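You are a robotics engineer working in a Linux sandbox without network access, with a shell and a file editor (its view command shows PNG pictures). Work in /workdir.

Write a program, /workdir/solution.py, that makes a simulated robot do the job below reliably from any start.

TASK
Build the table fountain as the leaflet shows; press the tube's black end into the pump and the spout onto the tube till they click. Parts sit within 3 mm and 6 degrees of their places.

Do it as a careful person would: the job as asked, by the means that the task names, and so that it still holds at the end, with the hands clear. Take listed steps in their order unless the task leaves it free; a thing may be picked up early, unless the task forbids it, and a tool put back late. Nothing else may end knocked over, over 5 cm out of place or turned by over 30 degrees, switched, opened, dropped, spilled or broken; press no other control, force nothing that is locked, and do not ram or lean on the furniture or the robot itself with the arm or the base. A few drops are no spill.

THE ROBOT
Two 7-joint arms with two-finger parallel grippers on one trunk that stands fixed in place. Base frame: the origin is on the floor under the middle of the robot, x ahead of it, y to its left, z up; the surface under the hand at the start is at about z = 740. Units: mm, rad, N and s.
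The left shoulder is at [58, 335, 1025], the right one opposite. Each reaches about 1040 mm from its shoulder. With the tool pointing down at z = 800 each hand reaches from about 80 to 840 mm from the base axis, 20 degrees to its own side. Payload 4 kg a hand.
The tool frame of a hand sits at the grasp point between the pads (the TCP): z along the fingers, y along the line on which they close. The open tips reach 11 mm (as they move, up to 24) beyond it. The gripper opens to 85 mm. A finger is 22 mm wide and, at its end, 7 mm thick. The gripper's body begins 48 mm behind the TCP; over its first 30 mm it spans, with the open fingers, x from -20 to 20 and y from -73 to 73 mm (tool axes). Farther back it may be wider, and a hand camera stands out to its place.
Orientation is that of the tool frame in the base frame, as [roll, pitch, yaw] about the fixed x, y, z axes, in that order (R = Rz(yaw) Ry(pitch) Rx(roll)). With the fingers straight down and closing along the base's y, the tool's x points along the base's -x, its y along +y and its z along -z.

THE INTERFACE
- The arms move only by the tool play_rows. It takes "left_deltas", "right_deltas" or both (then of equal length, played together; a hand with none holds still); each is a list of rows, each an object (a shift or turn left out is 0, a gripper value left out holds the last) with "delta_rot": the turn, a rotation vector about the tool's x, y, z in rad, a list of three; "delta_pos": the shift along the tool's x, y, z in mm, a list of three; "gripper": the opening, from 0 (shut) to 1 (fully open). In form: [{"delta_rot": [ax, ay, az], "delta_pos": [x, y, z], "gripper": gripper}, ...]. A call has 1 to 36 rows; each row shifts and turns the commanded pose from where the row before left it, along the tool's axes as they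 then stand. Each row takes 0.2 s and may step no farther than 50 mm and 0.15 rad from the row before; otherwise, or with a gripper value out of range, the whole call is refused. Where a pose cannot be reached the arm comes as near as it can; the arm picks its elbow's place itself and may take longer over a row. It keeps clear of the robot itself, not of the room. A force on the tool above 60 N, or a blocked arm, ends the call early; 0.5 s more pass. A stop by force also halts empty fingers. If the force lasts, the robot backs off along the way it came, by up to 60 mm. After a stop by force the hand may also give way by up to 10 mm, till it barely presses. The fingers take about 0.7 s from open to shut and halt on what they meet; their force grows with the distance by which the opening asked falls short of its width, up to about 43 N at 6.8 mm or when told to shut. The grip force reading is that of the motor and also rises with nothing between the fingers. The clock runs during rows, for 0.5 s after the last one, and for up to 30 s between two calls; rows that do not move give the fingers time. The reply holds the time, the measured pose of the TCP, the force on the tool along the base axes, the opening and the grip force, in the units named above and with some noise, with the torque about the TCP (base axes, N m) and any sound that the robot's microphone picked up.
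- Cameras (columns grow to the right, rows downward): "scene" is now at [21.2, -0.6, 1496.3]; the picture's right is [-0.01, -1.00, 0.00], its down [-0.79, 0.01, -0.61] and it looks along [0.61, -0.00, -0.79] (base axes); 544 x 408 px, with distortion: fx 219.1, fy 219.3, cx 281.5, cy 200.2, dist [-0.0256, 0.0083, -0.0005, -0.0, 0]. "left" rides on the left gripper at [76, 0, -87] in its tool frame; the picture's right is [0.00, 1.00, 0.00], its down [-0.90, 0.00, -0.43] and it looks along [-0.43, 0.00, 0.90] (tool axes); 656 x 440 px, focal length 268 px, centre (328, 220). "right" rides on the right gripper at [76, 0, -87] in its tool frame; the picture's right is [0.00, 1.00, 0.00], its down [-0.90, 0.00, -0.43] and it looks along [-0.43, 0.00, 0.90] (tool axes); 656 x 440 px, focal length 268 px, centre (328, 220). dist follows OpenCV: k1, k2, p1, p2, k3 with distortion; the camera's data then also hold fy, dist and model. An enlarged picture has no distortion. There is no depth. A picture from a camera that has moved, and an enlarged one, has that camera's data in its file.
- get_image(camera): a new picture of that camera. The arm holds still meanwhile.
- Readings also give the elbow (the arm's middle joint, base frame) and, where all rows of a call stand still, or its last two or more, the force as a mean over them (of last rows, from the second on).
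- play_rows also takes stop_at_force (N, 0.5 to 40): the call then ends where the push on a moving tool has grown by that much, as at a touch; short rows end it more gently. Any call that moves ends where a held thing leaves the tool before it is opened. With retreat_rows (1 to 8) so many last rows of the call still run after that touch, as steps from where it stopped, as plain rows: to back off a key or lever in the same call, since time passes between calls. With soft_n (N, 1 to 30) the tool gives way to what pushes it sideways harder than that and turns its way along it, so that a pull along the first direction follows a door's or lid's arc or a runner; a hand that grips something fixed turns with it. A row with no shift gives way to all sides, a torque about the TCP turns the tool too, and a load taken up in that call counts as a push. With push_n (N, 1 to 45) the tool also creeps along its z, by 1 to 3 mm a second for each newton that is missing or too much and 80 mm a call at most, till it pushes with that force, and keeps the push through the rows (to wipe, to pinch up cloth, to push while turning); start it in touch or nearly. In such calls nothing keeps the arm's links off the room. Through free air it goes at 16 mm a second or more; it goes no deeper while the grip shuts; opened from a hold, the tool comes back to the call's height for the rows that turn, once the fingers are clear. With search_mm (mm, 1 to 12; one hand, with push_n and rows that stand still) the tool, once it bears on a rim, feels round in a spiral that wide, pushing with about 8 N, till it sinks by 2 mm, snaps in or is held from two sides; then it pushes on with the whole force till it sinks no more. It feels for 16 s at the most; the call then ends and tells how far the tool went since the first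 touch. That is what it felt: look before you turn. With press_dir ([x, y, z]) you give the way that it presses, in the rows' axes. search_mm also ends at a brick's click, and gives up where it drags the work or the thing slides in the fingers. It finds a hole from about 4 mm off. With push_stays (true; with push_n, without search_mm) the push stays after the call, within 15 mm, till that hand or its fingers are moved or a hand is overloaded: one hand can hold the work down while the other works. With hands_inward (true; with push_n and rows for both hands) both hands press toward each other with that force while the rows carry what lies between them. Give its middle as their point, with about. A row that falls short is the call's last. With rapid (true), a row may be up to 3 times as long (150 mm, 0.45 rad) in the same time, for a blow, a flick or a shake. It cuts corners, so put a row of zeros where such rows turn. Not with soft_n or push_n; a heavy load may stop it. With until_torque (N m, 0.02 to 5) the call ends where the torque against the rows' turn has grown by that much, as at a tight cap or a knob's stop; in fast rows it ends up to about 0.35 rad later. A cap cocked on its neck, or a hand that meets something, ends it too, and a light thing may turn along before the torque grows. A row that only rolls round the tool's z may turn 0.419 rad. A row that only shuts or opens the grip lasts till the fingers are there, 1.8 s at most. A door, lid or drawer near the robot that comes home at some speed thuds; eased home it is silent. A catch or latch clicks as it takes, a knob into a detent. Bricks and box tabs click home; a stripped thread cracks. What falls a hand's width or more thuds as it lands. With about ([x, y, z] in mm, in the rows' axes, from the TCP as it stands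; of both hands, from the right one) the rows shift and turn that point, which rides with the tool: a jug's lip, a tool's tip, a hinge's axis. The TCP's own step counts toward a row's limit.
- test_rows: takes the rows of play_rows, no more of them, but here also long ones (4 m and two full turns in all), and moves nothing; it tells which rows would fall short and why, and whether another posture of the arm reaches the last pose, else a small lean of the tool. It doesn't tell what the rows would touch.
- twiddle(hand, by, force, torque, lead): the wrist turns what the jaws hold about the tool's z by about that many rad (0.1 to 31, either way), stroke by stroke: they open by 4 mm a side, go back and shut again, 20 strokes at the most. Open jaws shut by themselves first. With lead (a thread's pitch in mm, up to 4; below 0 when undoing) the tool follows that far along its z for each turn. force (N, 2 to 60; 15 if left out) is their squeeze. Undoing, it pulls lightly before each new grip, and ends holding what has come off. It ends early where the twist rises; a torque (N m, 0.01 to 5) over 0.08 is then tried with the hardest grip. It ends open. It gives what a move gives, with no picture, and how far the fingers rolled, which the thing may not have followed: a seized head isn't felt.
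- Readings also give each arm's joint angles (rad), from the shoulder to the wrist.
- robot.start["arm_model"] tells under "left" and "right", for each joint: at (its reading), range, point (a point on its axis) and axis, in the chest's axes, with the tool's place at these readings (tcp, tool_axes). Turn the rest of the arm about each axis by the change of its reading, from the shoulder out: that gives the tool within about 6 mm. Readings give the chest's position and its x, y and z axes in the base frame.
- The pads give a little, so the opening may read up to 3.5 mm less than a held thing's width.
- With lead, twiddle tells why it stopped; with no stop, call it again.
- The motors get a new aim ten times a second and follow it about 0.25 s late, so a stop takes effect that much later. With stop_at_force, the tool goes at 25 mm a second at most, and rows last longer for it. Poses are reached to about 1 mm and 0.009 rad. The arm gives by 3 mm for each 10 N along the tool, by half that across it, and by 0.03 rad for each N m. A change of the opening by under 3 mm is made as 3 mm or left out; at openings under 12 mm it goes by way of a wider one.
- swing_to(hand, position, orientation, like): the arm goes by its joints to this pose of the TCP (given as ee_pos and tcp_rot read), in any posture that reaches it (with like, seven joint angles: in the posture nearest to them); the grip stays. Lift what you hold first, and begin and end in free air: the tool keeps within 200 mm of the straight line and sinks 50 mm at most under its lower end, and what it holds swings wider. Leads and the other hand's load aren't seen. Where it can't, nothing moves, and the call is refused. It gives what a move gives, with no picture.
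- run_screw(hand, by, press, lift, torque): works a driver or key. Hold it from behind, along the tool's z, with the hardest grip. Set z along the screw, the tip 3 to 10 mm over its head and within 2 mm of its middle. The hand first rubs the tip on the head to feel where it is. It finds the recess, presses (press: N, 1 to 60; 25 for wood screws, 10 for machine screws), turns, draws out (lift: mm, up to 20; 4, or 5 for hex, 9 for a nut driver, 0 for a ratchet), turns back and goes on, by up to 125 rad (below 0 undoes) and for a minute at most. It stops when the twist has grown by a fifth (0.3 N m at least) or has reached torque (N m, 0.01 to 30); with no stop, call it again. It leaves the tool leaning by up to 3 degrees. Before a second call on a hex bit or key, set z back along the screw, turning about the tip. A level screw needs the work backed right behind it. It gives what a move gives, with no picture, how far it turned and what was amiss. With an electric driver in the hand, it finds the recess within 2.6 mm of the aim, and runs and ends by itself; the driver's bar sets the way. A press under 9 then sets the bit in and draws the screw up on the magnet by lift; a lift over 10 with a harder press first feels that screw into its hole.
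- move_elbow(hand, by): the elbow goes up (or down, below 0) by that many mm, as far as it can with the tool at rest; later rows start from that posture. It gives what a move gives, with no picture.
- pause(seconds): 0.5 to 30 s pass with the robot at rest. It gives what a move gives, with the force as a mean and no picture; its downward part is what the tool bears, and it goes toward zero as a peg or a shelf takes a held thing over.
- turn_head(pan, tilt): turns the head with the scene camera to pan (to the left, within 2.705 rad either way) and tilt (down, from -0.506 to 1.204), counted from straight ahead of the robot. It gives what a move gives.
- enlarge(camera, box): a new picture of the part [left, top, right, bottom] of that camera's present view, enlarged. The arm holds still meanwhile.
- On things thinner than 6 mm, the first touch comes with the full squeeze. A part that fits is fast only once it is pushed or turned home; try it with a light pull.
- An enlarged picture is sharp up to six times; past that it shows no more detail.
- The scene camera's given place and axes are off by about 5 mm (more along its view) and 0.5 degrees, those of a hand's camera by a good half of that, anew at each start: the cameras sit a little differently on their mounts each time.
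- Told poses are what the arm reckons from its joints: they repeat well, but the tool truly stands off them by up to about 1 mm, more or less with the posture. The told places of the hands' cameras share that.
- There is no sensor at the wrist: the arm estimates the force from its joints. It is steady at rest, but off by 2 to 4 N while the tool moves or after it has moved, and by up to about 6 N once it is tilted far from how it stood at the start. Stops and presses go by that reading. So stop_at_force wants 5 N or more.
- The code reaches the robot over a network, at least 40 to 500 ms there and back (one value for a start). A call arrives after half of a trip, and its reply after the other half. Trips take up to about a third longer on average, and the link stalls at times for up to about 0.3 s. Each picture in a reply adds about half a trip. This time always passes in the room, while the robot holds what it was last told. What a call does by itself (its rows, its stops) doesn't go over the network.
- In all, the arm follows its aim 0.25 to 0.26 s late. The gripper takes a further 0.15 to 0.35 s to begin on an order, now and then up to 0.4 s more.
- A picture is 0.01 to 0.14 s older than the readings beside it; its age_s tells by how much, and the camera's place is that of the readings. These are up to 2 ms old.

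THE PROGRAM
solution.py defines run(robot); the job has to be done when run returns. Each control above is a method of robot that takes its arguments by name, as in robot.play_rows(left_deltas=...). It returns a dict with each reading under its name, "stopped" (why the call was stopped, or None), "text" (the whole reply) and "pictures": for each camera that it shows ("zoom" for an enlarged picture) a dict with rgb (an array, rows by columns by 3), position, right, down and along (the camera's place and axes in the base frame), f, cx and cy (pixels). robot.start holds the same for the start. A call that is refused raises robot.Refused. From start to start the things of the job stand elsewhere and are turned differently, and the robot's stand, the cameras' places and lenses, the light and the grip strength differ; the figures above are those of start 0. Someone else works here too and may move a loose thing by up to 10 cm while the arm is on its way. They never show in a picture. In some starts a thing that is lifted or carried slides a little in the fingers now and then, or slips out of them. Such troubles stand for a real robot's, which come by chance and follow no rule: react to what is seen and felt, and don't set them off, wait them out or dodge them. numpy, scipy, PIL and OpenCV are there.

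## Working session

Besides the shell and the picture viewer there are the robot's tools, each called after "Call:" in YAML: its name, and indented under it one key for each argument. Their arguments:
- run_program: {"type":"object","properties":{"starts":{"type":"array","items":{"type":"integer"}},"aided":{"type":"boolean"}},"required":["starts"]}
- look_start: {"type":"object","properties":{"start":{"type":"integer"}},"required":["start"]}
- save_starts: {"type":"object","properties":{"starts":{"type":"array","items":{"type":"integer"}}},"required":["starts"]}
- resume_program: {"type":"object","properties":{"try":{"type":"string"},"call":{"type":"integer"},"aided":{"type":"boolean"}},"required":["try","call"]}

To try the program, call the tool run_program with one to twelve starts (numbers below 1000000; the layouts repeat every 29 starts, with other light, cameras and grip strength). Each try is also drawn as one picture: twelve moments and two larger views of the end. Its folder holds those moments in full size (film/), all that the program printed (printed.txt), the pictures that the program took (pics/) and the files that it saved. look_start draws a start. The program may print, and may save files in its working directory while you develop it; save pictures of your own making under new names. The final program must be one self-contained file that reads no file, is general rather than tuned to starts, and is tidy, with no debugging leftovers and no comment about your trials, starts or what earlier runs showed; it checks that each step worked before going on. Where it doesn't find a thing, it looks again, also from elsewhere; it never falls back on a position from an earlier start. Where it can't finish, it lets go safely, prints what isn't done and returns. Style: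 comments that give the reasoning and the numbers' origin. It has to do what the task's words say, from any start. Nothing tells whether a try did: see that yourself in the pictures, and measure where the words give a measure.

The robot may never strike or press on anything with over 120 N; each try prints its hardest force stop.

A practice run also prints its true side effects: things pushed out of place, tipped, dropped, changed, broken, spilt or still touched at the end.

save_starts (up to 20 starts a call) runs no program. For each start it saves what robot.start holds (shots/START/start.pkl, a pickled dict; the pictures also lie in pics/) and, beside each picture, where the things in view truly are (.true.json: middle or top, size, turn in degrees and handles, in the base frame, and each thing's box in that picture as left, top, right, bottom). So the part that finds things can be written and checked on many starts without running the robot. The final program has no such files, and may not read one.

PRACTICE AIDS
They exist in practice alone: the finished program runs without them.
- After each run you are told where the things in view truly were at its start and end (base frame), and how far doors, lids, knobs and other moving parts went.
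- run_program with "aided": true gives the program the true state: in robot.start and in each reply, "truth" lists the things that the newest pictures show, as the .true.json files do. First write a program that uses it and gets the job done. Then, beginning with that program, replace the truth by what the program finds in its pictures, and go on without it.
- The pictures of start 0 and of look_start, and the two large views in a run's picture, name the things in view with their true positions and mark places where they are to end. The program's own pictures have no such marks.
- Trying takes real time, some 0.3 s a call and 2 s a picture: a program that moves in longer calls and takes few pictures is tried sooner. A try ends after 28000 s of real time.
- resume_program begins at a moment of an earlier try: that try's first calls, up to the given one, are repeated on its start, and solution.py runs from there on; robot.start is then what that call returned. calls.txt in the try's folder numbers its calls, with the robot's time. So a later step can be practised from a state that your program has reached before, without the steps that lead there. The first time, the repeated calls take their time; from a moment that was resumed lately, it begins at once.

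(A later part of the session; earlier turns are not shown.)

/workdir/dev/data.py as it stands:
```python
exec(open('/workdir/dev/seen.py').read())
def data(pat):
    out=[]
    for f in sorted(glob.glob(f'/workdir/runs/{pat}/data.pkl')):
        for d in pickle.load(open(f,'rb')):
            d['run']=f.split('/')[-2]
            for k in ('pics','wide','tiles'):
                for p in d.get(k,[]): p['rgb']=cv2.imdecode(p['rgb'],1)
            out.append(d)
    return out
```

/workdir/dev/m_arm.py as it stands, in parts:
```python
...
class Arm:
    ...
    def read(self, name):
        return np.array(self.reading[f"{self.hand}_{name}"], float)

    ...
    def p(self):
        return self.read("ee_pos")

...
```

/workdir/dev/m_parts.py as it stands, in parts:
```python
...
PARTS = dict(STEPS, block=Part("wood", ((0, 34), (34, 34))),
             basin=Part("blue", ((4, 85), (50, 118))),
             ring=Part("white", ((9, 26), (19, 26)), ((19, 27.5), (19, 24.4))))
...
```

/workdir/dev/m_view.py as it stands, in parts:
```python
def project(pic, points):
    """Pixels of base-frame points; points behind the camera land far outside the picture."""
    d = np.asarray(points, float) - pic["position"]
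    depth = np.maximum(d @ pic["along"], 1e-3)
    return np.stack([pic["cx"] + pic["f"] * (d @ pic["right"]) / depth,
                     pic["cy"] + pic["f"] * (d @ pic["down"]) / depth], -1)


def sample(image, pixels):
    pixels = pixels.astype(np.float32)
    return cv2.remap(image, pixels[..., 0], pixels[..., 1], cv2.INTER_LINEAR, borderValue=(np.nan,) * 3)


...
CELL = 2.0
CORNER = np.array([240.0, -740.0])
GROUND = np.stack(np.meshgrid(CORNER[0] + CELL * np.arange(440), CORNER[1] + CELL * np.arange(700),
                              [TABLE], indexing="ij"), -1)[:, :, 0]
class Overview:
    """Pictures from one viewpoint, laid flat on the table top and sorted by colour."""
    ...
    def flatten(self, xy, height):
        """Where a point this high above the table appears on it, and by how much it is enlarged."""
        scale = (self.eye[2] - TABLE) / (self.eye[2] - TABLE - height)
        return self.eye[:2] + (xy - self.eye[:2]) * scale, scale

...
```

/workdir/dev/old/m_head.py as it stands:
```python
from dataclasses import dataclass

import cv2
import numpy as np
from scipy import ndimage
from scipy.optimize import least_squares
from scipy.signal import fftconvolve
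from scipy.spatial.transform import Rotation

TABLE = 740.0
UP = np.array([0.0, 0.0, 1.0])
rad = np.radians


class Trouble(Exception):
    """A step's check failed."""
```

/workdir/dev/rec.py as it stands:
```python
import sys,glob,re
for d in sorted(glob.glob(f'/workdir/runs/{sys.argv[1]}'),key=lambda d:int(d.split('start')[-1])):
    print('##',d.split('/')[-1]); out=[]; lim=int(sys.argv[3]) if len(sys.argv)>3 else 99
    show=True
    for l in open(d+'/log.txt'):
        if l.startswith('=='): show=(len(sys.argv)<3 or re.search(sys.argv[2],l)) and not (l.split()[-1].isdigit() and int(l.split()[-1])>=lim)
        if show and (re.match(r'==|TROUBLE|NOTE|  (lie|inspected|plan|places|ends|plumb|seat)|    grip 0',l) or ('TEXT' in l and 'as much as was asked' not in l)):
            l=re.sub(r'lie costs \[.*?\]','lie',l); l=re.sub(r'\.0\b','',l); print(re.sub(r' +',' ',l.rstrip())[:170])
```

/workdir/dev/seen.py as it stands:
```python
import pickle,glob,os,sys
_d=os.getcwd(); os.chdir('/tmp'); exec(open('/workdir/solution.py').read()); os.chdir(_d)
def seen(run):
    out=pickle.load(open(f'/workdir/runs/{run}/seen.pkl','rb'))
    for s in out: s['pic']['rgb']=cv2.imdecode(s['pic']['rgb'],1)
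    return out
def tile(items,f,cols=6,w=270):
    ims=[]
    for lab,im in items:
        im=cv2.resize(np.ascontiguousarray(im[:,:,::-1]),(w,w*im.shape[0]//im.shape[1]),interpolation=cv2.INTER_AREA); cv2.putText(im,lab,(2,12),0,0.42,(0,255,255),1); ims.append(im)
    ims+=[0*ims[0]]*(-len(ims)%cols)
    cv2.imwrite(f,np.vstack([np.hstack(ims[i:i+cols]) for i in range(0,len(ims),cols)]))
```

```bash
cd /workdir && grep -h "TEXT" runs/014_*/log.txt | grep -v "as much as\|snap" | sed 's/by [0-9]* mm.*//; s/row [0-9]*//g' | sort | uniq -c; cat > /tmp/t1.py <<'EOF'
exec(open('/workdir/dev/data.py').read())
D=[d for d in data('014_*') if d['kind']=='hand']
items=[]; got=set()
for d in D:
    key=(d['run'],d['name']); T=d['true'][d['name']]
    if d['name'] not in('tube','white bead') or key in got or np.linalg.norm(d['point'][:2]-T['centre'][:2])>60: continue
    got.add(key); print(key,len(d['wide']),T['centre'],T['tilt'],[p['rgb'].shape for p in d['wide']])
    for pic in d['wide']:
        v=Overview([pic])
        i,j=((v.flatten(np.array(T['centre'][:2]),10)[0]-CORNER)/CELL).astype(int)
        flat=np.nan_to_num(sample(pic['rgb'].astype(np.float32),project(pic,GROUND))).astype(np.uint8)
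        m=v.whole[PARTS[d['name']].colour]
        c=lambda a: a[max(i-60,0):i+60,j-60:j+60]
        f=cv2.resize(c(flat),(360,360),interpolation=cv2.INTER_CUBIC); mm=cv2.resize(c(m).astype(np.uint8),(360,360),interpolation=0)
        f[(mm>0)^(ndimage.binary_erosion(mm,iterations=1))]=(255,0,255)
        items.append((f"{d['run'][9:]} {d['name']}",f))
tile(items,'/tmp/a.png',cols=6,w=260)
EOF
python3 /tmp/t1.py
```

```text
      1     TEXT ['left hand out of reach, approached as far as the arm can:  (: joint 6, 7 at its end (1 is at the shoulder); short by 9.0 mm and 0.0 rad)']
      2     TEXT ['left hand out of reach, approached as far as the arm can:  (: the arm would meet the other arm; short by 26.0 mm and 0.0 rad)']
      1     TEXT ['left hand out of reach, approached as far as the arm can:  (: the arm would meet the other arm; short by 27.0 mm and 0.0 rad)']
      1     TEXT ['left hand out of reach, approached as far as the arm can:  (: the arm would meet the other arm; short by 28.0 mm and 0.0 rad)']
      2     TEXT ['left hand out of reach, approached as far as the arm can:  (: the arm would meet the other arm; short by 33.0 mm and 0.0 rad)']
      2     TEXT ['left hand out of reach, approached as far as the arm can:  (: the arm would meet the other arm; short by 35.0 mm and 0.0 rad)']
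      1     TEXT ['left hand out of reach, approached as far as the arm can:  (: the arm would meet the other arm; short by 4.0 mm and 0.0 rad)']
      2     TEXT ['left hand out of reach, approached as far as the arm can:  (: the arm would meet the other arm; short by 6.0 mm and 0.0 rad)']
      1     TEXT ['left hand out of reach, approached as far as the arm can:  (: the arm would meet the other arm; short by 7.0 mm and 0.0 rad)']
      2     TEXT ['left hand out of reach, approached as far as the arm can:  (: the arm would meet the other arm; short by 9.0 mm and 0.0 rad)']
      1     TEXT ['right hand out of reach, approached as far as the arm can:  (: the arm would meet the other arm; short by 12.0 mm and 0.0 rad)']
      1     TEXT ['right hand out of reach, approached as far as the arm can:  (: the arm would meet the other arm; short by 18.0 mm and 0.0 rad)']
      1     TEXT ['right hand out of reach, approached as far as the arm can:  (: the arm would meet the other arm; short by 26.0 mm and 0.0 rad)']
      1     TEXT ['right hand out of reach, approached as far as the arm can:  (: the arm would meet the other arm; short by 29.0 mm and 0.0 rad)']
      1     TEXT ['right hand out of reach, approached as far as the arm can:  (: the arm would meet the other arm; short by 30.0 mm and 0.0 rad)']
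      1     TEXT ['right hand out of reach, approached as far as the arm can:  (: the arm would meet the other arm; short by 32.0 mm and 0.0 rad)']
      1     TEXT ['right hand out of reach, approached as far as the arm can:  (: the arm would meet the other arm; short by 35.0 mm and 0.0 rad)']
      1     TEXT ['right hand out of reach, approached as far as the arm can:  (: the arm would meet the other arm; short by 9.0 mm and 0.0 rad)']
('014_start0', 'tube') 3 [479.0, 265.0, 745.0] 90 [(440, 656, 3), (440, 656, 3), (440, 656, 3)]
('014_start0', 'white bead') 3 [485.0, -165.0, 756.0] 90 [(440, 656, 3), (440, 656, 3), (440, 656, 3)]
('014_start15', 'tube') 3 [411.0, -235.0, 745.0] 90 [(440, 656, 3), (440, 656, 3), (440, 656, 3)]
('014_start2', 'tube') 3 [477.0, 315.0, 745.0] 90 [(440, 656, 3), (440, 656, 3), (440, 656, 3)]
('014_start2', 'white bead') 3 [373.0, 262.0, 756.0] 90 [(440, 656, 3), (440, 656, 3), (440, 656, 3)]
('014_start7', 'tube') 3 [429.0, 123.0, 745.0] 90 [(440, 656, 3), (440, 656, 3), (440, 656, 3)]
```

View /tmp/a.png

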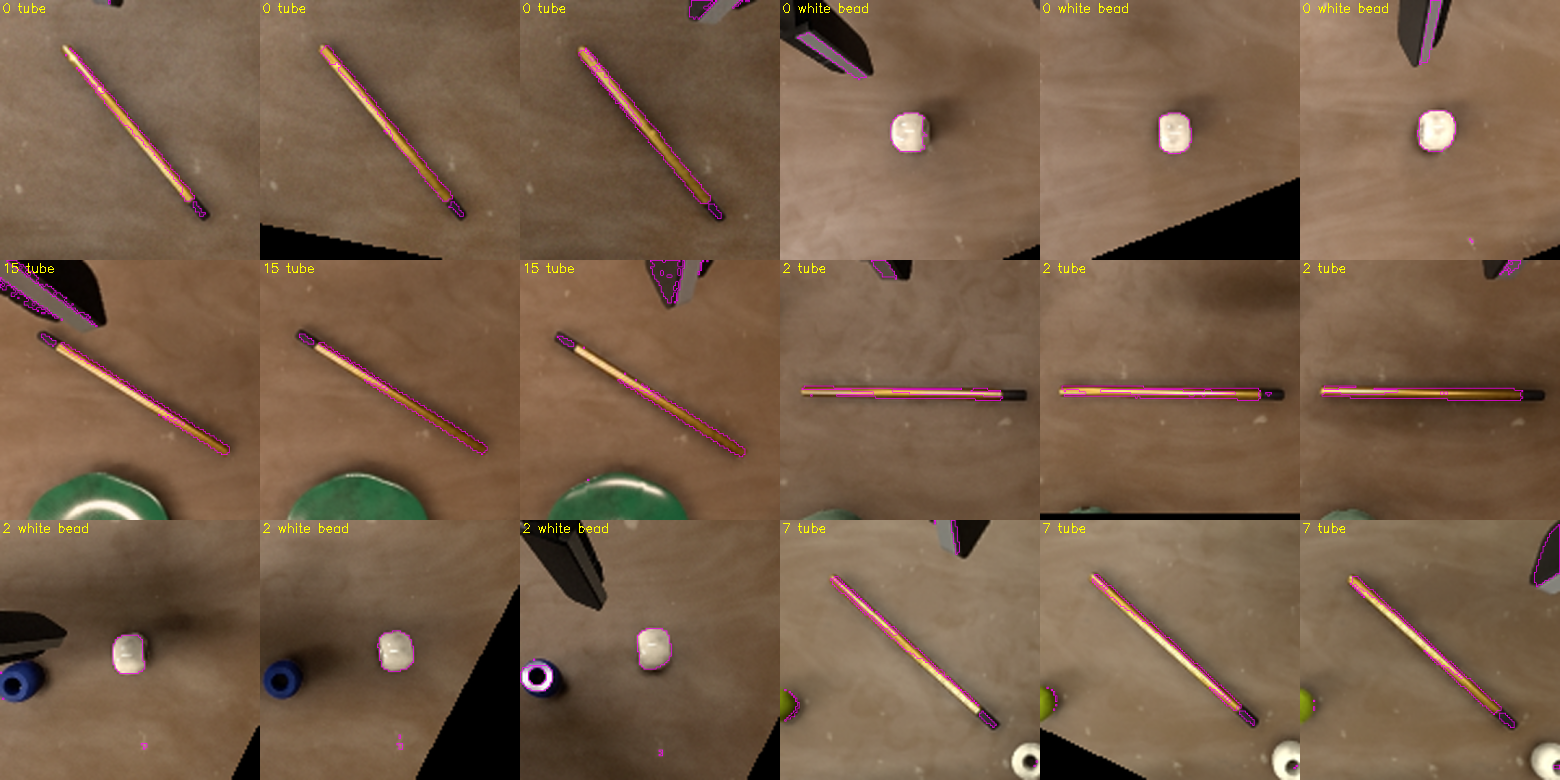

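```bash
cd /workdir && grep -m1 -B9 -A3 "other arm" runs/014_start7/log.txt | cut -c1-200; echo; grep -m1 -B6 -A2 "other arm" runs/014_start15/log.txt | cut -c1-200; echo;  grep -m1 -B6 -A2 "other arm" runs/014_start0/log.txt | cut -c1-200; python3 dev/rec.py '014_start[02]' 'tube' 5 | grep -v "places\|inspected"
```

```text
    r go [ 422.4 -299.3  980. ] [ 6. 15.] err [ 0.8  0.5 -0.7] F [ 0.6 -0.9  1.5] w 85.1 t 285.8 q [-0.3  0.1 -0.4  2.1  0.   0.8 -0. ]
    r go [ 526.3 -394.9  968.8] [ 6. 15.] err [-0.5  0.5  0.8] F [ 0.3 -0.9  0.2] w 85.1 t 288.2 q [-0.5  0.3 -0.3  1.8  0.1  0.8  0.2]
  lie costs [4605. 4650. 4770. 4826. 4958. 4997. 5231. 5341. 5433. 5459. 5607. 5890. 6197.] 3 share 0.13 lean -2 az 162 off 25.8 mid [ 440.15 -276.47  866.89]
  inspected [ 547.61 -286.98  740.  ] TRUE [429.0, 123.0] z [738.0, 752.0] tilt 90
  places [[471.0, 167.0], [255.0, -334.0], [565.0, -683.0], [922.0, -541.0]] TRUE [429.0, 123.0] z [738.0, 752.0] tilt 90
    r go [ 420. -480. 1120.] [-15.  30.] err [-1.2 -0.2 -1. ] F [1.8 0.7 0.7] w 85.1 t 291.4 q [-0.7 -0.2 -0.2  1.9 -0.2  0.9  0.3]
    l go [ 346.8 -273.5 1080. ] [-74.  15.] err [ 1.   0.5 -4.6] F [ 0.1  0.8 -0.4] w 85.1 t 295.9 q [ 0.9  0.8 -0.5  0.7  0.4  1.5  0. ]
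    l go [ 346.8 -273.5  970.5] [-74.  15.] err [-0.2  0.3  0.9] F [-0.7 -0.1 -0.1] w 85.1 t 297.1 q [ 0.9  0.8 -0.6  1.   0.4  1.1 -0.1]
    l go [ 219.1 -213.1  981.7] [-74.  15.] err [-0.6 -0.4 -0.1] F [-0.5  0.3  0. ] w 85.1 t 299.0 q [ 0.9  0.5 -0.6  1.5  0.4  1.  -0.3]
    TEXT ['left hand out of reach, approached as far as the arm can: row 2 (row 2: the arm would meet the other arm; short by 6.0 mm and 0.0 rad)']
    l go [ 144.5 -333.   970.5] [-74.  15.] err [40.2 64.6  5.4] F [ 0.3  0.7 -1.2] w 85.1 t 300.2 q [ 1.1  0.7 -0.5  1.3  0.4  1.  -0.4]
TROUBLE the left arm fell short TRUE [429.0, 123.0] z [738.0, 752.0] tilt 90
== tube 1

    l go [ 692.4  318.9 1035.6] [-13.  15.] err [0.  0.1 0.1] F [-0.3  0.   0.3] w 85.0 t 527.1 q [-0.1  0.6 -0.2  1.1  0.1  1.2  0.2]
    l go [ 555.   220.9 1049. ] [-13.  15.] err [-0.8  0.3 -0.7] F [ 0.   0.7 -0.5] w 85.0 t 528.8 q [ 0.1  0.3 -0.2  1.5  0.1  1.1 -0.1]
    l go [ 636.6   73.2 1035.6] [-13.  15.] err [ 0.2 -0.2 -0.1] F [ 0.4  0.5 -0.3] w 85.0 t 530.6 q [ 0.4  0.6 -0.2  1.1  0.2  1.2 -0.3]
  places [[272.0, 261.0], [293.0, 318.0]] TRUE [411.0, -235.0] z [739.0, 751.0] tilt 90
    l go [ 420.  480. 1120.] [15. 30.] err [ 0.7  0.7 -1.8] F [ 1.3 -0.9  0.5] w 85.0 t 534.9 q [-0.2 -0.2  0.2  1.9 -0.1  0.9  0.2]
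    r go [ 163.2  267.5 1080. ] [70. 15.] err [ 1.3 -0.4 -1. ] F [-0.6 -2.7  1.2] w 85.3 t 541.1 q [ 1.   0.7 -1.1  1.   0.8  1.5 -0.6]
    TEXT ['right hand out of reach, approached as far as the arm can: row 2 (row 2: the arm would meet the other arm; short by 29.0 mm and 0.0 rad)']
    r go [163.2 267.5 969.4] [70. 15.] err [ 0.7 -0.3 65.6] F [ 0.9 -3.4  1.9] w 85.3 t 542.2 q [ 0.9  0.7 -1.   1.2  0.8  1.3 -0.7]
TROUBLE the right arm fell short TRUE [411.0, -235.0] z [739.0, 751.0] tilt 90

## 014_start0
== tipping tube
 plan left az -3 tilt 55 end [674. 23. 928.] [-27. 55.] slack 20 clear 30 cost 2.3
 grip 0 9.6 42.9 F [-1.1 -0.8 -1.1]
NOTE tipped tube None TRUE [479, 265] z [739, 751] tilt 90
== tube 0
 lie 3 share 0.68 lean 111 az 223 off -69.6 mid [485.55 264.41 711.06]
 lie 3 share 0.33 lean -0 az -21 off -148.5 mid [ 573.19 -690.22 692.53]
 lie 3 share 0.91 lean 91 az 39 off -5.7 mid [481.67 266.34 741.42]
 ends [np.float64(0), np.float64(2.125)]
 plan left az -141 tilt -29 end [658. 32. 938.] [-27. 60.] slack 24 clear 30 cost 1.7
 grip 0 9.6 43.1 F [-0.4 -0.3 0.8]
 plumb 0.78 [560.36 166.15 815.79] [-126.91 1.19 96.69] lean 1.25 side -1.7 TRUE [562, 166] z [818, 1020] tilt 1
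 plumb 0.83 [559.48 167.23 816.15] [-127.5 0.97 95.61] lean 0.22 side -1.8 TRUE [560, 168] z [818, 1020] tilt 1
 seat -0.8 TRUE [560, 168] z [818, 1020] tilt 1
 TEXT ['heard: snap']
## 014_start2
== tipping tube
 plan left az -5 tilt 55 end [624. -26. 928.] [-33. 55.] slack 20 clear 30 cost 2.2
 grip 0 9.6 28.4 F [-0.4 -3.5 1.8]
NOTE tipped tube None TRUE [477, 315] z [738, 752] tilt 90
== tube 0
 lie 3 share 0.47 lean 54 az 88 off -63.8 mid [478.71 289.38 739.18]
 TEXT ['right hand out of reach, approached as far as the arm can: row 2 (row 2: the arm would meet the other arm; short by 35 mm and 0 rad)']
TROUBLE the right arm fell short TRUE [477, 315] z [738, 752] tilt 90
== tube 1
 lie 3 share 0.53 lean 41 az 85 off -78.4 mid [477.49 294.17 741.3 ]
 TEXT ['right hand out of reach, approached as far as the arm can: row 2 (row 2: the arm would meet the other arm; short by 32 mm and 0 rad)']
TROUBLE the right arm fell short TRUE [477, 315] z [738, 752] tilt 90
== tube 2
 lie 3 share 0.53 lean 43 az 86 off -90.6 mid [476.81 298.24 726.22]
 TEXT ['right hand out of reach, approached as far as the arm can: row 2 (row 2: the arm would meet the other arm; short by 26 mm and 0 rad)']
TROUBLE the right arm fell short TRUE [477, 315] z [738, 752] tilt 90
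== tube 3
 lie 3 share 0.56 lean 68 az 90 off -70.6 mid [479.07 301.14 712.04]
 lie 3 share 0.72 lean 88 az -2252 off -7.9 mid [480.05 314.72 740.32]
 ends [np.float64(1.1875), np.float64(0)]
 plan left az -92 tilt -28 end [608. -16. 938.] [-33. 60.] slack 24 clear 30 cost 1.4
 grip 0 10 27.5 F [-0.3 -1.9 0.7]
 plumb 0.78 [522.11 127.08 815.99] [-129.75 3.88 95.48] lean 1.52 side -4.4 TRUE [526, 128] z [816, 1018] tilt 2
 plumb 0.86 [522.32 127.46 815.71] [-129.68 3.19 95.62] lean 0.01 side -4.2 TRUE [524, 129] z [815, 1018] tilt 1
 seat 1.2 TRUE [524, 129] z [815, 1018] tilt 1
 TEXT ['heard: snap']
```

```bash
cd /workdir; ls; ls dev; wc -l dev/*.py; cat dev/build.py dev/ed.py
```

```text
dev
pics
runs
shots
solution.py
start0
base.py
build.py
data.py
e1.py
e2.py
e3.py
e4.py
e5.py
ed.py
kin.py
m_arm.py
m_dbg.py
m_fine.py
m_head.py
m_job.py
m_kin.py
m_parts.py
m_tip.py
m_view.py
mont.py
old
rec.py
seen.py
sum.py
truths.py
util.py
   60 dev/base.py
    9 dev/build.py
   10 dev/data.py
   30 dev/e1.py
   40 dev/e2.py
   50 dev/e3.py
   63 dev/e4.py
   24 dev/e5.py
    5 dev/ed.py
   28 dev/kin.py
  159 dev/m_arm.py
   37 dev/m_dbg.py
   93 dev/m_fine.py
   20 dev/m_head.py
  566 dev/m_job.py
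  115 dev/m_kin.py
   81 dev/m_parts.py
   61 dev/m_tip.py
  176 dev/m_view.py
   11 dev/mont.py
    8 dev/rec.py
   12 dev/seen.py
   13 dev/sum.py
   10 dev/truths.py
   22 dev/util.py
 1703 total
import sys,re
final='final' in sys.argv
mods=['head']+([] if final else ['dbg'])+['kin','parts','view','fine','arm','job']+([] if final else ['tip'])
s=''.join(open(f'/workdir/dev/m_{m}.py').read() for m in mods)
if final: s=''.join(l for l in s.splitlines(True) if not l.rstrip().endswith('# DBG'))
if 'cheat' in sys.argv: s=s.replace('CHEAT = False','CHEAT = True')
opt=dict(a.split('=') for a in sys.argv if '=' in a)
s=s.replace('@MODE@',opt.get('mode','')).replace('@SALT@',opt.get('salt','0'))
open('/workdir/solution.py','w').write(s); compile(s,'solution.py','exec'); print(len(s.splitlines()),'lines')
def sub(f,a,b,n=1):
    f=f'/workdir/dev/m_{f}.py'; s=open(f).read(); assert a in s,(f,a); open(f,'w').write(s.replace(a,b,n))
def cut(f,a,b,new):
    """replace from the start of a up to (not including) b"""
    f=f'/workdir/dev/m_{f}.py'; s=open(f).read(); i=s.index(a); j=s.index(b,i+1) if b else len(s); open(f,'w').write(s[:i]+new+s[j:])
```

```bash
cd /workdir; cat dev/m_head.py dev/m_dbg.py dev/m_kin.py dev/m_parts.py
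```

```text
from contextlib import suppress
from dataclasses import dataclass
from functools import cached_property
from itertools import product

import cv2
import numpy as np
from scipy import ndimage
from scipy.optimize import least_squares
from scipy.signal import fftconvolve
from scipy.spatial import cKDTree
from scipy.spatial.transform import Rotation

TABLE = 740.0
UP = np.array([0.0, 0.0, 1.0])
rad = np.radians


class Trouble(Exception):
    """A step's check failed."""


import pickle as _pickle
_LOG = open('log.txt', 'w')
np.set_printoptions(precision=2, suppress=True, linewidth=200)
_KEY={'pump':'cordless fountain pump','tube':'brass riser tube','block':'tube block','cover':'pump cover','large dish':'large fountain dish','middle dish':'middle fountain dish','small dish':'small fountain dish','white bead':'white glazed bead','brown bead':'brown glazed bead','blue bead':'blue glazed bead','spout':'bud spout','basin':'fountain basin','ring':'fountain basin'}
_TRUE, _N, _SEEN, _WIDE, _DATA = {}, [0], [], [], []
CHEAT = False
def log(*a):
    print(*a, file=_LOG, flush=True)
def note(r):
    extra = [l[:150] for l in r['text'].split('\n') if l and not l.startswith(('left_','right_','chest','head','clock','left joints','right joints'))]
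    if extra: log('    TEXT', extra)
def keep(r, pic=None):
    _N[0] += 1
    for t in r.get('truth') or []:
        for k, v in _KEY.items():
            if t['name'] == v:
                old = _TRUE.get(k); _TRUE[k] = t
def true(name):
    t = _TRUE.get(name)
    return '' if t is None else f"TRUE {t['centre'][:2]} z {t['foot_top_z']} tilt {t['tilt']}"
def cheat(part, foot, reach, pic, score, share, seen):
    name = [k for k, p in PARTS.items() if p is part]
    name = name[0] if name else '?'
    z = foot[2] + part.marks[0][0]
    log(f'  sight#{len(_SEEN)} {name} score {score:.2f} share {share:.2f}', seen.at_height(z), f'dz {seen.point[2]-z:.1f}', true(name))
    _SEEN.append(dict(name=name, foot=foot, reach=reach, true=_TRUE.get(name), found=seen.at_height(z), pic={**pic, 'rgb': cv2.imencode('.jpg', pic['rgb'], [1, 97])[1]}))
    t = _TRUE.get(name)
    if CHEAT and t and (np.linalg.norm(seen.at_height(z)[:2] - t['centre'][:2]) > 3.5 or score < 0.35 or share < 0.45) and np.linalg.norm(foot[:2] - t['centre'][:2]) < reach + 3:
        if np.linalg.norm(seen.at_height(z)[:2] - t['centre'][:2]) > 3.5:
            seen.point = np.r_[t['centre'][:2], z]; log('  CHEATED')
        return True
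def dump():
    _pickle.dump(_SEEN, open('seen.pkl', 'wb')); _pickle.dump(_DATA, open('data.pkl', 'wb'))
def png(pics):
    return [dict(t, rgb=cv2.imencode('.png', t['rgb'])[1]) for t in pics]


def heading(az):
    return np.array([np.cos(az), np.sin(az), 0.0])


def circle(count):
    angles = np.arange(count) * 2 * np.pi / count
    return np.c_[np.cos(angles), np.sin(angles)]


def tool_axes(az, tilt):
    """Tool frame whose fingers lean by tilt from straight down toward az, with the camera on top."""
    z = np.sin(tilt) * heading(az) - np.cos(tilt) * UP
    x = np.cos(tilt) * heading(az) + np.sin(tilt) * UP
    return np.column_stack([x, np.cross(z, x), z])


def pose(xy, z, az, tilt, back=0.0):
    """A pose is [x, y, z, az, tilt]; this one has its TCP `back` mm short of xy along az."""
    return np.array([xy[0] - back * np.cos(az), xy[1] - back * np.sin(az), z, az, tilt])


def at_height(at, z):
    return np.r_[at[:2], z, at[3:]]


def between(a, b, step=40.0, turn=0.12):
    """Evenly spaced poses from a (left out) to b. A held part stays upright as long as tilt stays."""
    n = int(np.ceil(max(np.linalg.norm(b[:3] - a[:3]) / step, np.linalg.norm(b[3:] - a[3:]) / turn, 1)))
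    return [a + (b - a) * k / n for k in range(1, n + 1)]


def turn_between(R0, R1):
    return cv2.Rodrigues(R0.T @ R1)[0].ravel()


class Chain:
    """The arm's joints as robot.start tells them, in the base frame."""

    def __init__(self, start, hand):
        model = start["arm_model"][hand]
        A, origin = np.array(start["chest axes"], float).T, np.array(start["chest position"], float)
        self.at, self.range = np.array(model["at"]), np.array(model["range"])
        self.points = np.array(model["point"]) @ A.T + origin
        self.axes = np.array(model["axis"]) @ A.T
        self.axes /= np.linalg.norm(self.axes, axis=1)[:, None]
        self.tcp = A @ np.array(model["tcp"]) + origin
        self.R = Rotation.from_matrix(A @ np.array(model["tool_axes"]).T).as_matrix()

    def forward(self, q):
        R, t = np.eye(3), np.zeros(3)
        points, axes = np.zeros((7, 3)), np.zeros((7, 3))
        for i in range(7):
            points[i], axes[i] = R @ self.points[i] + t, R @ self.axes[i]
            R = R @ cv2.Rodrigues(self.axes[i] * (q[i] - self.at[i]))[0]
            t = points[i] - R @ self.points[i]
        return R @ self.tcp + t, R @ self.R, points, axes

    def solve(self, q, target, rounds=8):
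        """Least joint motion from q to the pose, which is how the arm itself follows rows."""
        goal = tool_axes(*target[3:])
        for _ in range(rounds):
            p, R, points, axes = self.forward(q)
            miss = np.r_[(target[:3] - p) / 300, R @ turn_between(R, goal)]
            if np.linalg.norm(miss) < 3e-3:
                return q
            J = np.vstack([np.cross(axes, p - points).T / 300, axes.T])
            dq = J.T @ np.linalg.solve(J @ J.T + 1e-3 * np.eye(6), miss)
            q = q + dq * min(1.0, 0.4 / np.abs(dq).max())
        return None

    def margin(self, q):
        """Distance in rad to the nearest joint limit; a nearly straight elbow counts as a limit."""
        return min((q - self.range[:, 0]).min(), (self.range[:, 1] - q).min(), q[3] - 0.3)


def finger_reach(opening):
    """How far the tips stand beyond the TCP: 11 mm when open, 24 near shut (57 mm links)."""
    return 11 + 57 * (np.sqrt(1 - ((opening - 10) / 114) ** 2) - 0.753)


def hand_boxes(opening):
    """The hand in the tool frame. Rows: x from, |y| from, z from, x to, |y| to, z to, rounding."""
    tip, half = finger_reach(opening), opening / 2
    return np.array([[-11, half, tip - 15, 11, half + 8, tip, 0],               # fingertips
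                     [-11, half, tip - 38, 11, half + 15, tip - 15, 0],
                     [-19, half, tip - 60, 19, half + 27, tip - 38, 0],         # links
                     [-20, 0, -88, 20, 52 + opening / 4, -48, 0],
                     [0, 0, -310, 0, 0, -115, 39],                              # body and wrist
                     [-57, 0, -118, -37, 16, -80, 0],                           # plug under the body
                     [61, 0, -114, 93, 16, -82, 0],                             # camera
                     [37, 0, -165, 72, 45, -140, 0]])                           # housing on the wrist


def hand_depth(tilt, opening):
    """How far the lowest corner of the hand is under the TCP."""
    boxes = hand_boxes(opening)
    return np.max(boxes[:, 5] * np.cos(tilt) - (boxes[:, [0, 3]] * np.sin(tilt)).min(1) + boxes[:, 6])


def hand_clearance(points, at, opening):
    """Least distance from the hand at this pose to the points; below zero they are inside it."""
    local = (points - at[:3]) @ tool_axes(*at[3:])
    local[:, 1] = np.abs(local[:, 1])
    local = local[((local > [-90, 0, -380]) & (local < [125, 105, 55])).all(1), None]
    boxes = hand_boxes(opening)
    beyond = np.maximum(boxes[:, :3] - local, local - boxes[:, 3:6])
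    return np.min(np.linalg.norm(np.maximum(beyond, 0), axis=2) - boxes[:, 6] + np.minimum(beyond.max(2), 0),
                  initial=30.0)


def rod_clearance(points, a, b, radius):
    share = np.clip((points - a) @ (b - a) / np.sum((b - a) ** 2), 0, 1)
    return np.min(np.linalg.norm(points - a - share[:, None] * (b - a), axis=1) - radius, initial=30.0)


@dataclass
class Lie:
    """How a thing rests: its foot, by how much its top leans toward az, and the level that it rests on."""
    foot: np.ndarray
    az: float = 0.0
    lean: float = 0.0
    ground: float = TABLE

    @property
    def axis(self):
        return np.sin(self.lean) * heading(self.az) + np.cos(self.lean) * UP

    def reversed(self, height):
        return Lie(self.foot + height * self.axis, self.az + np.pi, np.pi - self.lean, self.ground)


@dataclass(frozen=True)
class Part:
    """A body of revolution. All lengths are measured on close-up pictures, heights from its foot."""
    colour: str
    discs: tuple            # (height, radius) along its outline
    marks: tuple = ()       # (height, radius) of sharp circles seen from above; the first is the best
    width: float = 0.0      # across the place where it is gripped
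    low: float = 0.0        # the lowest corner of the fingertips stays this high
    seat: float = 0.0       # height of its foot above the basin's floor once built in
    tilts: tuple = ()       # leans of the hand, in degrees, that fit at the fountain; the best first
    rests: tuple = ()       # leans, in degrees, at which its outline lets it lie when it has fallen over
    waist: tuple = ()       # (height, width) at which it is then picked up

    @property
    def height(self):
        return self.discs[-1][0]

    @property
    def radius(self):
        return max(r for _, r in self.discs)

    @cached_property
    def shell(self):
        rings = [np.linspace(a, b, int(np.linalg.norm(np.subtract(b, a)) / 6) + 2)
                 for a, b in zip(self.discs, self.discs[1:])]
        return np.vstack([np.c_[r * circle(int(r) + 8), np.full(int(r) + 8, h)] for h, r in np.vstack(rings)])

    def skin(self, lie):
        """Points on its side, at most 6 mm apart."""
        return lie.foot + self.shell @ tool_axes(lie.az, np.pi - lie.lean).T


def dish(colour, radius, seat, tilts):
    return Part(colour, ((0, 14), (13, radius), (26, 14)), ((26, 6.0),), 28, 11, seat, tilts)


def bead(colour, seat, tilts):
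    discs = (0, 12), (6, 15), (12, 16), (18, 15), (24, 12)
    return Part(colour, discs, ((24, 7.5), (24, 12.5)), 32, 3, seat, tilts, (90,), (12, 32))


# In the order of the leaflet's steps 2 to 11.
STEPS = {
    "pump": Part("black", ((0, 22), (29, 22), (30, 9), (42, 9)), ((42, 8.55), (42, 6.75)),
                 44, 13, 0, (30, 40, 15), (90,), (16, 44)),
    "tube": Part("brass", ((0, 5), (202, 5)), ((202, 2.9), (202, 3.8)), 10, 126, 30, (55,), (78, 90, 102), (145, 10)),
    "cover": Part("celadon", ((0, 36), (38, 37), (54, 16), (68, 15)), ((68, 6.0),),
                  31, 54, 0, (52, 60), (92, 123), (26, 74)),
    "large dish": dish("green", 70, 68, (52, 60)),
    "white bead": bead("white", 94, (52,)),
    "middle dish": dish("celadon", 54, 118, (45, 55)),
    "brown bead": bead("red", 144, (45, 55)),
    "small dish": dish("lime", 39, 168, (40, 25, 55)),
    "blue bead": bead("blue", 194, (35, 20, 50)),
    "spout": Part("lime", ((0, 12), (10, 15.5), (22, 13), (37, 4)), ((37, 2.5), (37, 4.2)),
                  31, 4, 220, (35, 20, 50), (87, 107), (12, 31)),
}
PARTS = dict(STEPS, block=Part("wood", ((0, 34), (34, 34))),
             basin=Part("blue", ((4, 85), (50, 118))),
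             ring=Part("white", ((9, 26), (19, 26)), ((19, 27.5), (19, 24.4))))
BLACK_END = ((0, 5.0), (20, 5.0))
FLOOR = 9.0                 # the basin's floor above the table
IN_BLOCK = 6.0              # the tube's foot above the table while it stands in its block
```

```bash
cd /workdir; cat dev/m_view.py
```

```text
def project(pic, points):
    """Pixels of base-frame points; points behind the camera land far outside the picture."""
    d = np.asarray(points, float) - pic["position"]
    depth = np.maximum(d @ pic["along"], 1e-3)
    return np.stack([pic["cx"] + pic["f"] * (d @ pic["right"]) / depth,
                     pic["cy"] + pic["f"] * (d @ pic["down"]) / depth], -1)


def sample(image, pixels):
    pixels = pixels.astype(np.float32)
    return cv2.remap(image, pixels[..., 0], pixels[..., 1], cv2.INTER_LINEAR, borderValue=(np.nan,) * 3)


def log_colours(pic, blur):
    """Logarithms turn the unknown gain and colour cast into plain offsets."""
    return np.log(cv2.GaussianBlur(pic["rgb"].astype(np.float32), (0, 0), blur) + 4)


CELL = 2.0
CORNER = np.array([240.0, -740.0])
GROUND = np.stack(np.meshgrid(CORNER[0] + CELL * np.arange(440), CORNER[1] + CELL * np.arange(700),
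                              [TABLE], indexing="ij"), -1)[:, :, 0]


class Overview:
    """Pictures from one viewpoint, laid flat on the table top and sorted by colour."""

    def __init__(self, pics):
        self.eye = np.array(pics[0]["position"], float)
        flat = np.full(GROUND.shape, np.nan, np.float32)
        for pic in pics:
            colours = log_colours(pic, 0.7)
            tile = sample(colours, project(pic, GROUND))
            shared = np.isfinite(tile[..., 0] + flat[..., 0])
            if shared.sum() > 500:
                tile += np.median(flat[shared] - tile[shared], 0)
            flat = np.where(np.isnan(flat), tile, flat)
        self.seen = np.isfinite(flat[..., 0])
        flat = np.nan_to_num(flat)
        tone = np.dstack([flat[..., 0] - flat[..., 1], flat[..., 2] - flat[..., 1], flat.mean(2)])

        # Blue things aside, the table fills most of the near middle, so the median there is its colour.
        # A smooth fit then follows its shading, which spans a factor of two from front to back.
        x, y = (GROUND[..., 0] - 600) / 400, GROUND[..., 1] / 400
        tone -= np.median(tone[self.seen & (np.abs(x) < 0.65) & (np.abs(y) < 0.95) & (tone[..., 1] < tone[..., 0])], 0)
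        terms = np.dstack([x ** 0, x, y, x * x, x * y, y * y])
        local = tone
        for limits in ((0.08, 0.15, 0.5), (0.06, 0.10, 0.3), (0.06, 0.10, 0.25)):
            fits = (self.seen & (np.abs(local) < limits).all(2))[::4, ::4]
            local = tone - terms @ np.linalg.lstsq(terms[::4, ::4][fits], tone[::4, ::4][fits], rcond=None)[0]

        # Limits lie halfway between the parts' colours: log(R/G), log(B/G), log(brightness), less the table's.
        red, blue, light = tone[..., 0], tone[..., 1], local[..., 2]
        grey = (red > -0.31) & (local[..., 0] < -0.07) & (local[..., 1] > 0.03) & (blue < 0.4)
        self.masks = {
            "blue": (blue > 0.45) & (red < -0.15),
            "lime": (blue < -0.55) & (red < -0.13),
            "brass": (blue < -0.45) & (red > -0.13) & (red < 0.42),
            "red": red > 0.42,
            "green": (red < -0.54) & (np.abs(blue) < 0.4),
            "celadon": (red > -0.56) & (red < -0.31) & (np.abs(blue - 0.07) < 0.2) & (light > 0.1),
            "white": grey & (light > 0.25),
            "black": grey & (light < -0.15),
            "wood": (np.abs(red) < 0.12) & (blue > -0.55) & (local[..., 1] < -0.06) & (light > 0.17),
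            "table": (np.abs(local[..., 0] - 0.02) < 0.09) & (np.abs(local[..., 1] + 0.03) < 0.13)
                     & (light > -0.9) & (light < 0.24),
        }
        self.masks = {name: mask & self.seen for name, mask in self.masks.items()}
        # For whole outlines, the shaded sides, the pump's grey socket and the tube's black end count too.
        self.whole = dict(self.masks, black=grey & self.seen & (light < 0.45), white=grey & self.seen & (light > -0.1),
                          brass=self.masks["brass"] | self.masks["black"],
                          celadon=self.seen & (red > -0.6) & (red < -0.27) & (np.abs(blue - 0.03) < 0.25))
        bare = ndimage.binary_opening(self.masks["table"], iterations=4)
        labels = ndimage.label(bare)[0]
        biggest = np.argwhere(labels == np.argmax(np.bincount(labels[bare], minlength=1)))
        hull = cv2.convexHull(biggest[:, ::-1].astype(np.int32))
        self.top = cv2.fillConvexPoly(np.zeros(bare.shape, np.uint8), hull, 1) > 0
        self.bright = self.seen & (light > 0.24)
        self.tone, self.local = tone, local  # DBG
        self.open = self.seen.copy()                    # not yet explained by a known thing

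    def flatten(self, xy, height):
        """Where a point this high above the table appears on it, and by how much it is enlarged."""
        scale = (self.eye[2] - TABLE) / (self.eye[2] - TABLE - height)
        return self.eye[:2] + (xy - self.eye[:2]) * scale, scale

    @staticmethod
    def at(mask, xy):
        i, j = np.moveaxis(np.round((xy - CORNER) / CELL).astype(int), -1, 0)
        inside = (i >= 0) & (i < mask.shape[0]) & (j >= 0) & (j < mask.shape[1])
        return mask[i * inside, j * inside] & inside

    def outline(self, part, xy):
        """24 points round the silhouette of the part if it stands at each of the places xy."""
        ways = circle(24)
        rims = []
        for height, radius in part.discs:
            centre, scale = self.flatten(xy, height)
            rims.append(centre[:, None] + radius * scale * ways)
        rims = np.array(rims)
        outermost = (rims * ways).sum(-1).argmax(0)
        return np.take_along_axis(rims, outermost[None, ..., None], 0)[0]

    def shadow(self, points):
        return self.flatten(points[:, :2], points[:, 2:] - TABLE)[0]

    def claim(self, skin):
        """Marks a known thing's silhouette, and 4 mm round it, as explained."""
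        rim = (self.shadow(skin)[:, None] + 4 * circle(8)).reshape(-1, 2)
        corners = cv2.convexHull(np.round((rim - CORNER) / CELL)[:, ::-1].astype(np.int32))
        self.open &= cv2.fillConvexPoly(np.zeros(self.open.shape, np.uint8), corners, 1) == 0

    def shows(self, colour, points):
        """The share of the points at which that colour is seen."""
        return self.at(self.whole[colour], self.shadow(points)).mean()

    def find(self, part, wrong=()):
        """The place where the part's colour best fills its silhouette and ends at its edge, or None."""
        mask, ways = self.masks[part.colour] & self.open, circle(24)
        places = GROUND[::2, ::2, :2][self.top[::2, ::2]]
        near = ndimage.uniform_filter(mask.astype(np.float32), int(part.radius)) > 0.15
        places = places[self.at(near, self.flatten(places, part.height / 2)[0])]
        for xy in wrong:
            places = places[np.linalg.norm(places - xy, axis=1) > 20]
        if part is PARTS["tube"]:
            # Too thin for an outline: brass from the block up to the tip, none beside or beyond it.
            inside, beyond = (np.stack([self.flatten(places, h)[0] for h in heights], 1)
                              for heights in (range(38, 208, 6), [16, 22, 28, 214, 220, 226] * 5))
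            outside = np.hstack([inside + [0, 13], inside - [0, 13], beyond])
            foreign = 0.5 * (1 - self.at(self.masks["wood"], self.flatten(places, 30)[0][:, None] + 17 * ways).mean(1))
        else:
            rim = self.outline(part, places)
            middle = rim.mean(1, keepdims=True)
            inside = np.hstack([rim - 3 * ways, middle + 0.65 * (rim - middle), middle + 0.3 * (rim - middle)[:, ::2]])
            outside = np.hstack([rim + 5 * ways, rim + 11 * ways])
            # A part has table round it; white all round means a picture on a leaflet.
            foreign = 0.4 * self.at(self.open & ~self.masks["table"], outside).mean(1) \
                + 0.5 * self.at(self.open & self.masks["white"], outside).mean(1)
        score = self.at(mask, inside).mean(1) / np.maximum(self.at(self.open, inside).mean(1), 0.7) \
            - self.at(mask, outside).mean(1) - foreign
        self.best = score.max(initial=0)  # DBG
        if score.max(initial=0) < 0.2:
            return None
        around = np.linalg.norm(places - places[score.argmax()], axis=1) < 20
        return places[around & (score > score.max() - 0.05)].mean(0)

    def patches(self, part):
        """The points of each unexplained patch of the part's colour that is large enough; the largest first."""
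        mask = ndimage.binary_closing(self.whole[part.colour] & self.open)
        labels, count = ndimage.label(ndimage.binary_opening(mask))
        areas = np.bincount(labels.ravel())[1:] * CELL ** 2
        return [GROUND[labels == k + 1][:, :2] for k in np.argsort(-areas) if areas[k] > 0.6 * part.radius * part.height]

    def free_spots(self, room):
        """Places with that much bare table all round; roomy ones in front of the robot first."""
        gap = CELL * ndimage.distance_transform_edt(ndimage.binary_closing(self.masks["table"], iterations=3) & self.top)
        spots, gap = GROUND[::12, ::12].reshape(-1, 3), gap[::12, ::12].ravel()
        order = np.argsort(np.linalg.norm((spots[:, :2] - [560, 0]) * [1, 0.3], axis=1) - 3 * np.minimum(gap, room + 70))
        return spots[order[gap[order] > room]]

    def clutter(self):
        """Points on whatever stands on the table and has not been claimed.

        A thing stands where the table is hidden, and is no taller than the line of sight over it."""
        other = self.seen & ~self.masks["table"] & (self.top | self.bright)
        other = ndimage.binary_closing(ndimage.binary_opening(other, iterations=2), iterations=4)
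        other &= ~ndimage.binary_dilation(self.seen & ~self.open, iterations=6)
        other = ndimage.binary_opening(other, iterations=4)
        bare = ndimage.binary_erosion(self.seen, iterations=8) & ~ndimage.binary_fill_holes(other)
        heights = np.arange(0, 290, 8)
        solid = np.stack([other[::4, ::4]] + [~self.at(bare, self.flatten(GROUND[::4, ::4, :2], h)[0])
                                              for h in heights[1:]], -1).cumprod(-1) > 0
        i, j, k = np.nonzero(solid & ~ndimage.binary_erosion(solid, border_value=1))
        return GROUND[4 * i, 4 * j] + heights[k, None] * UP
```

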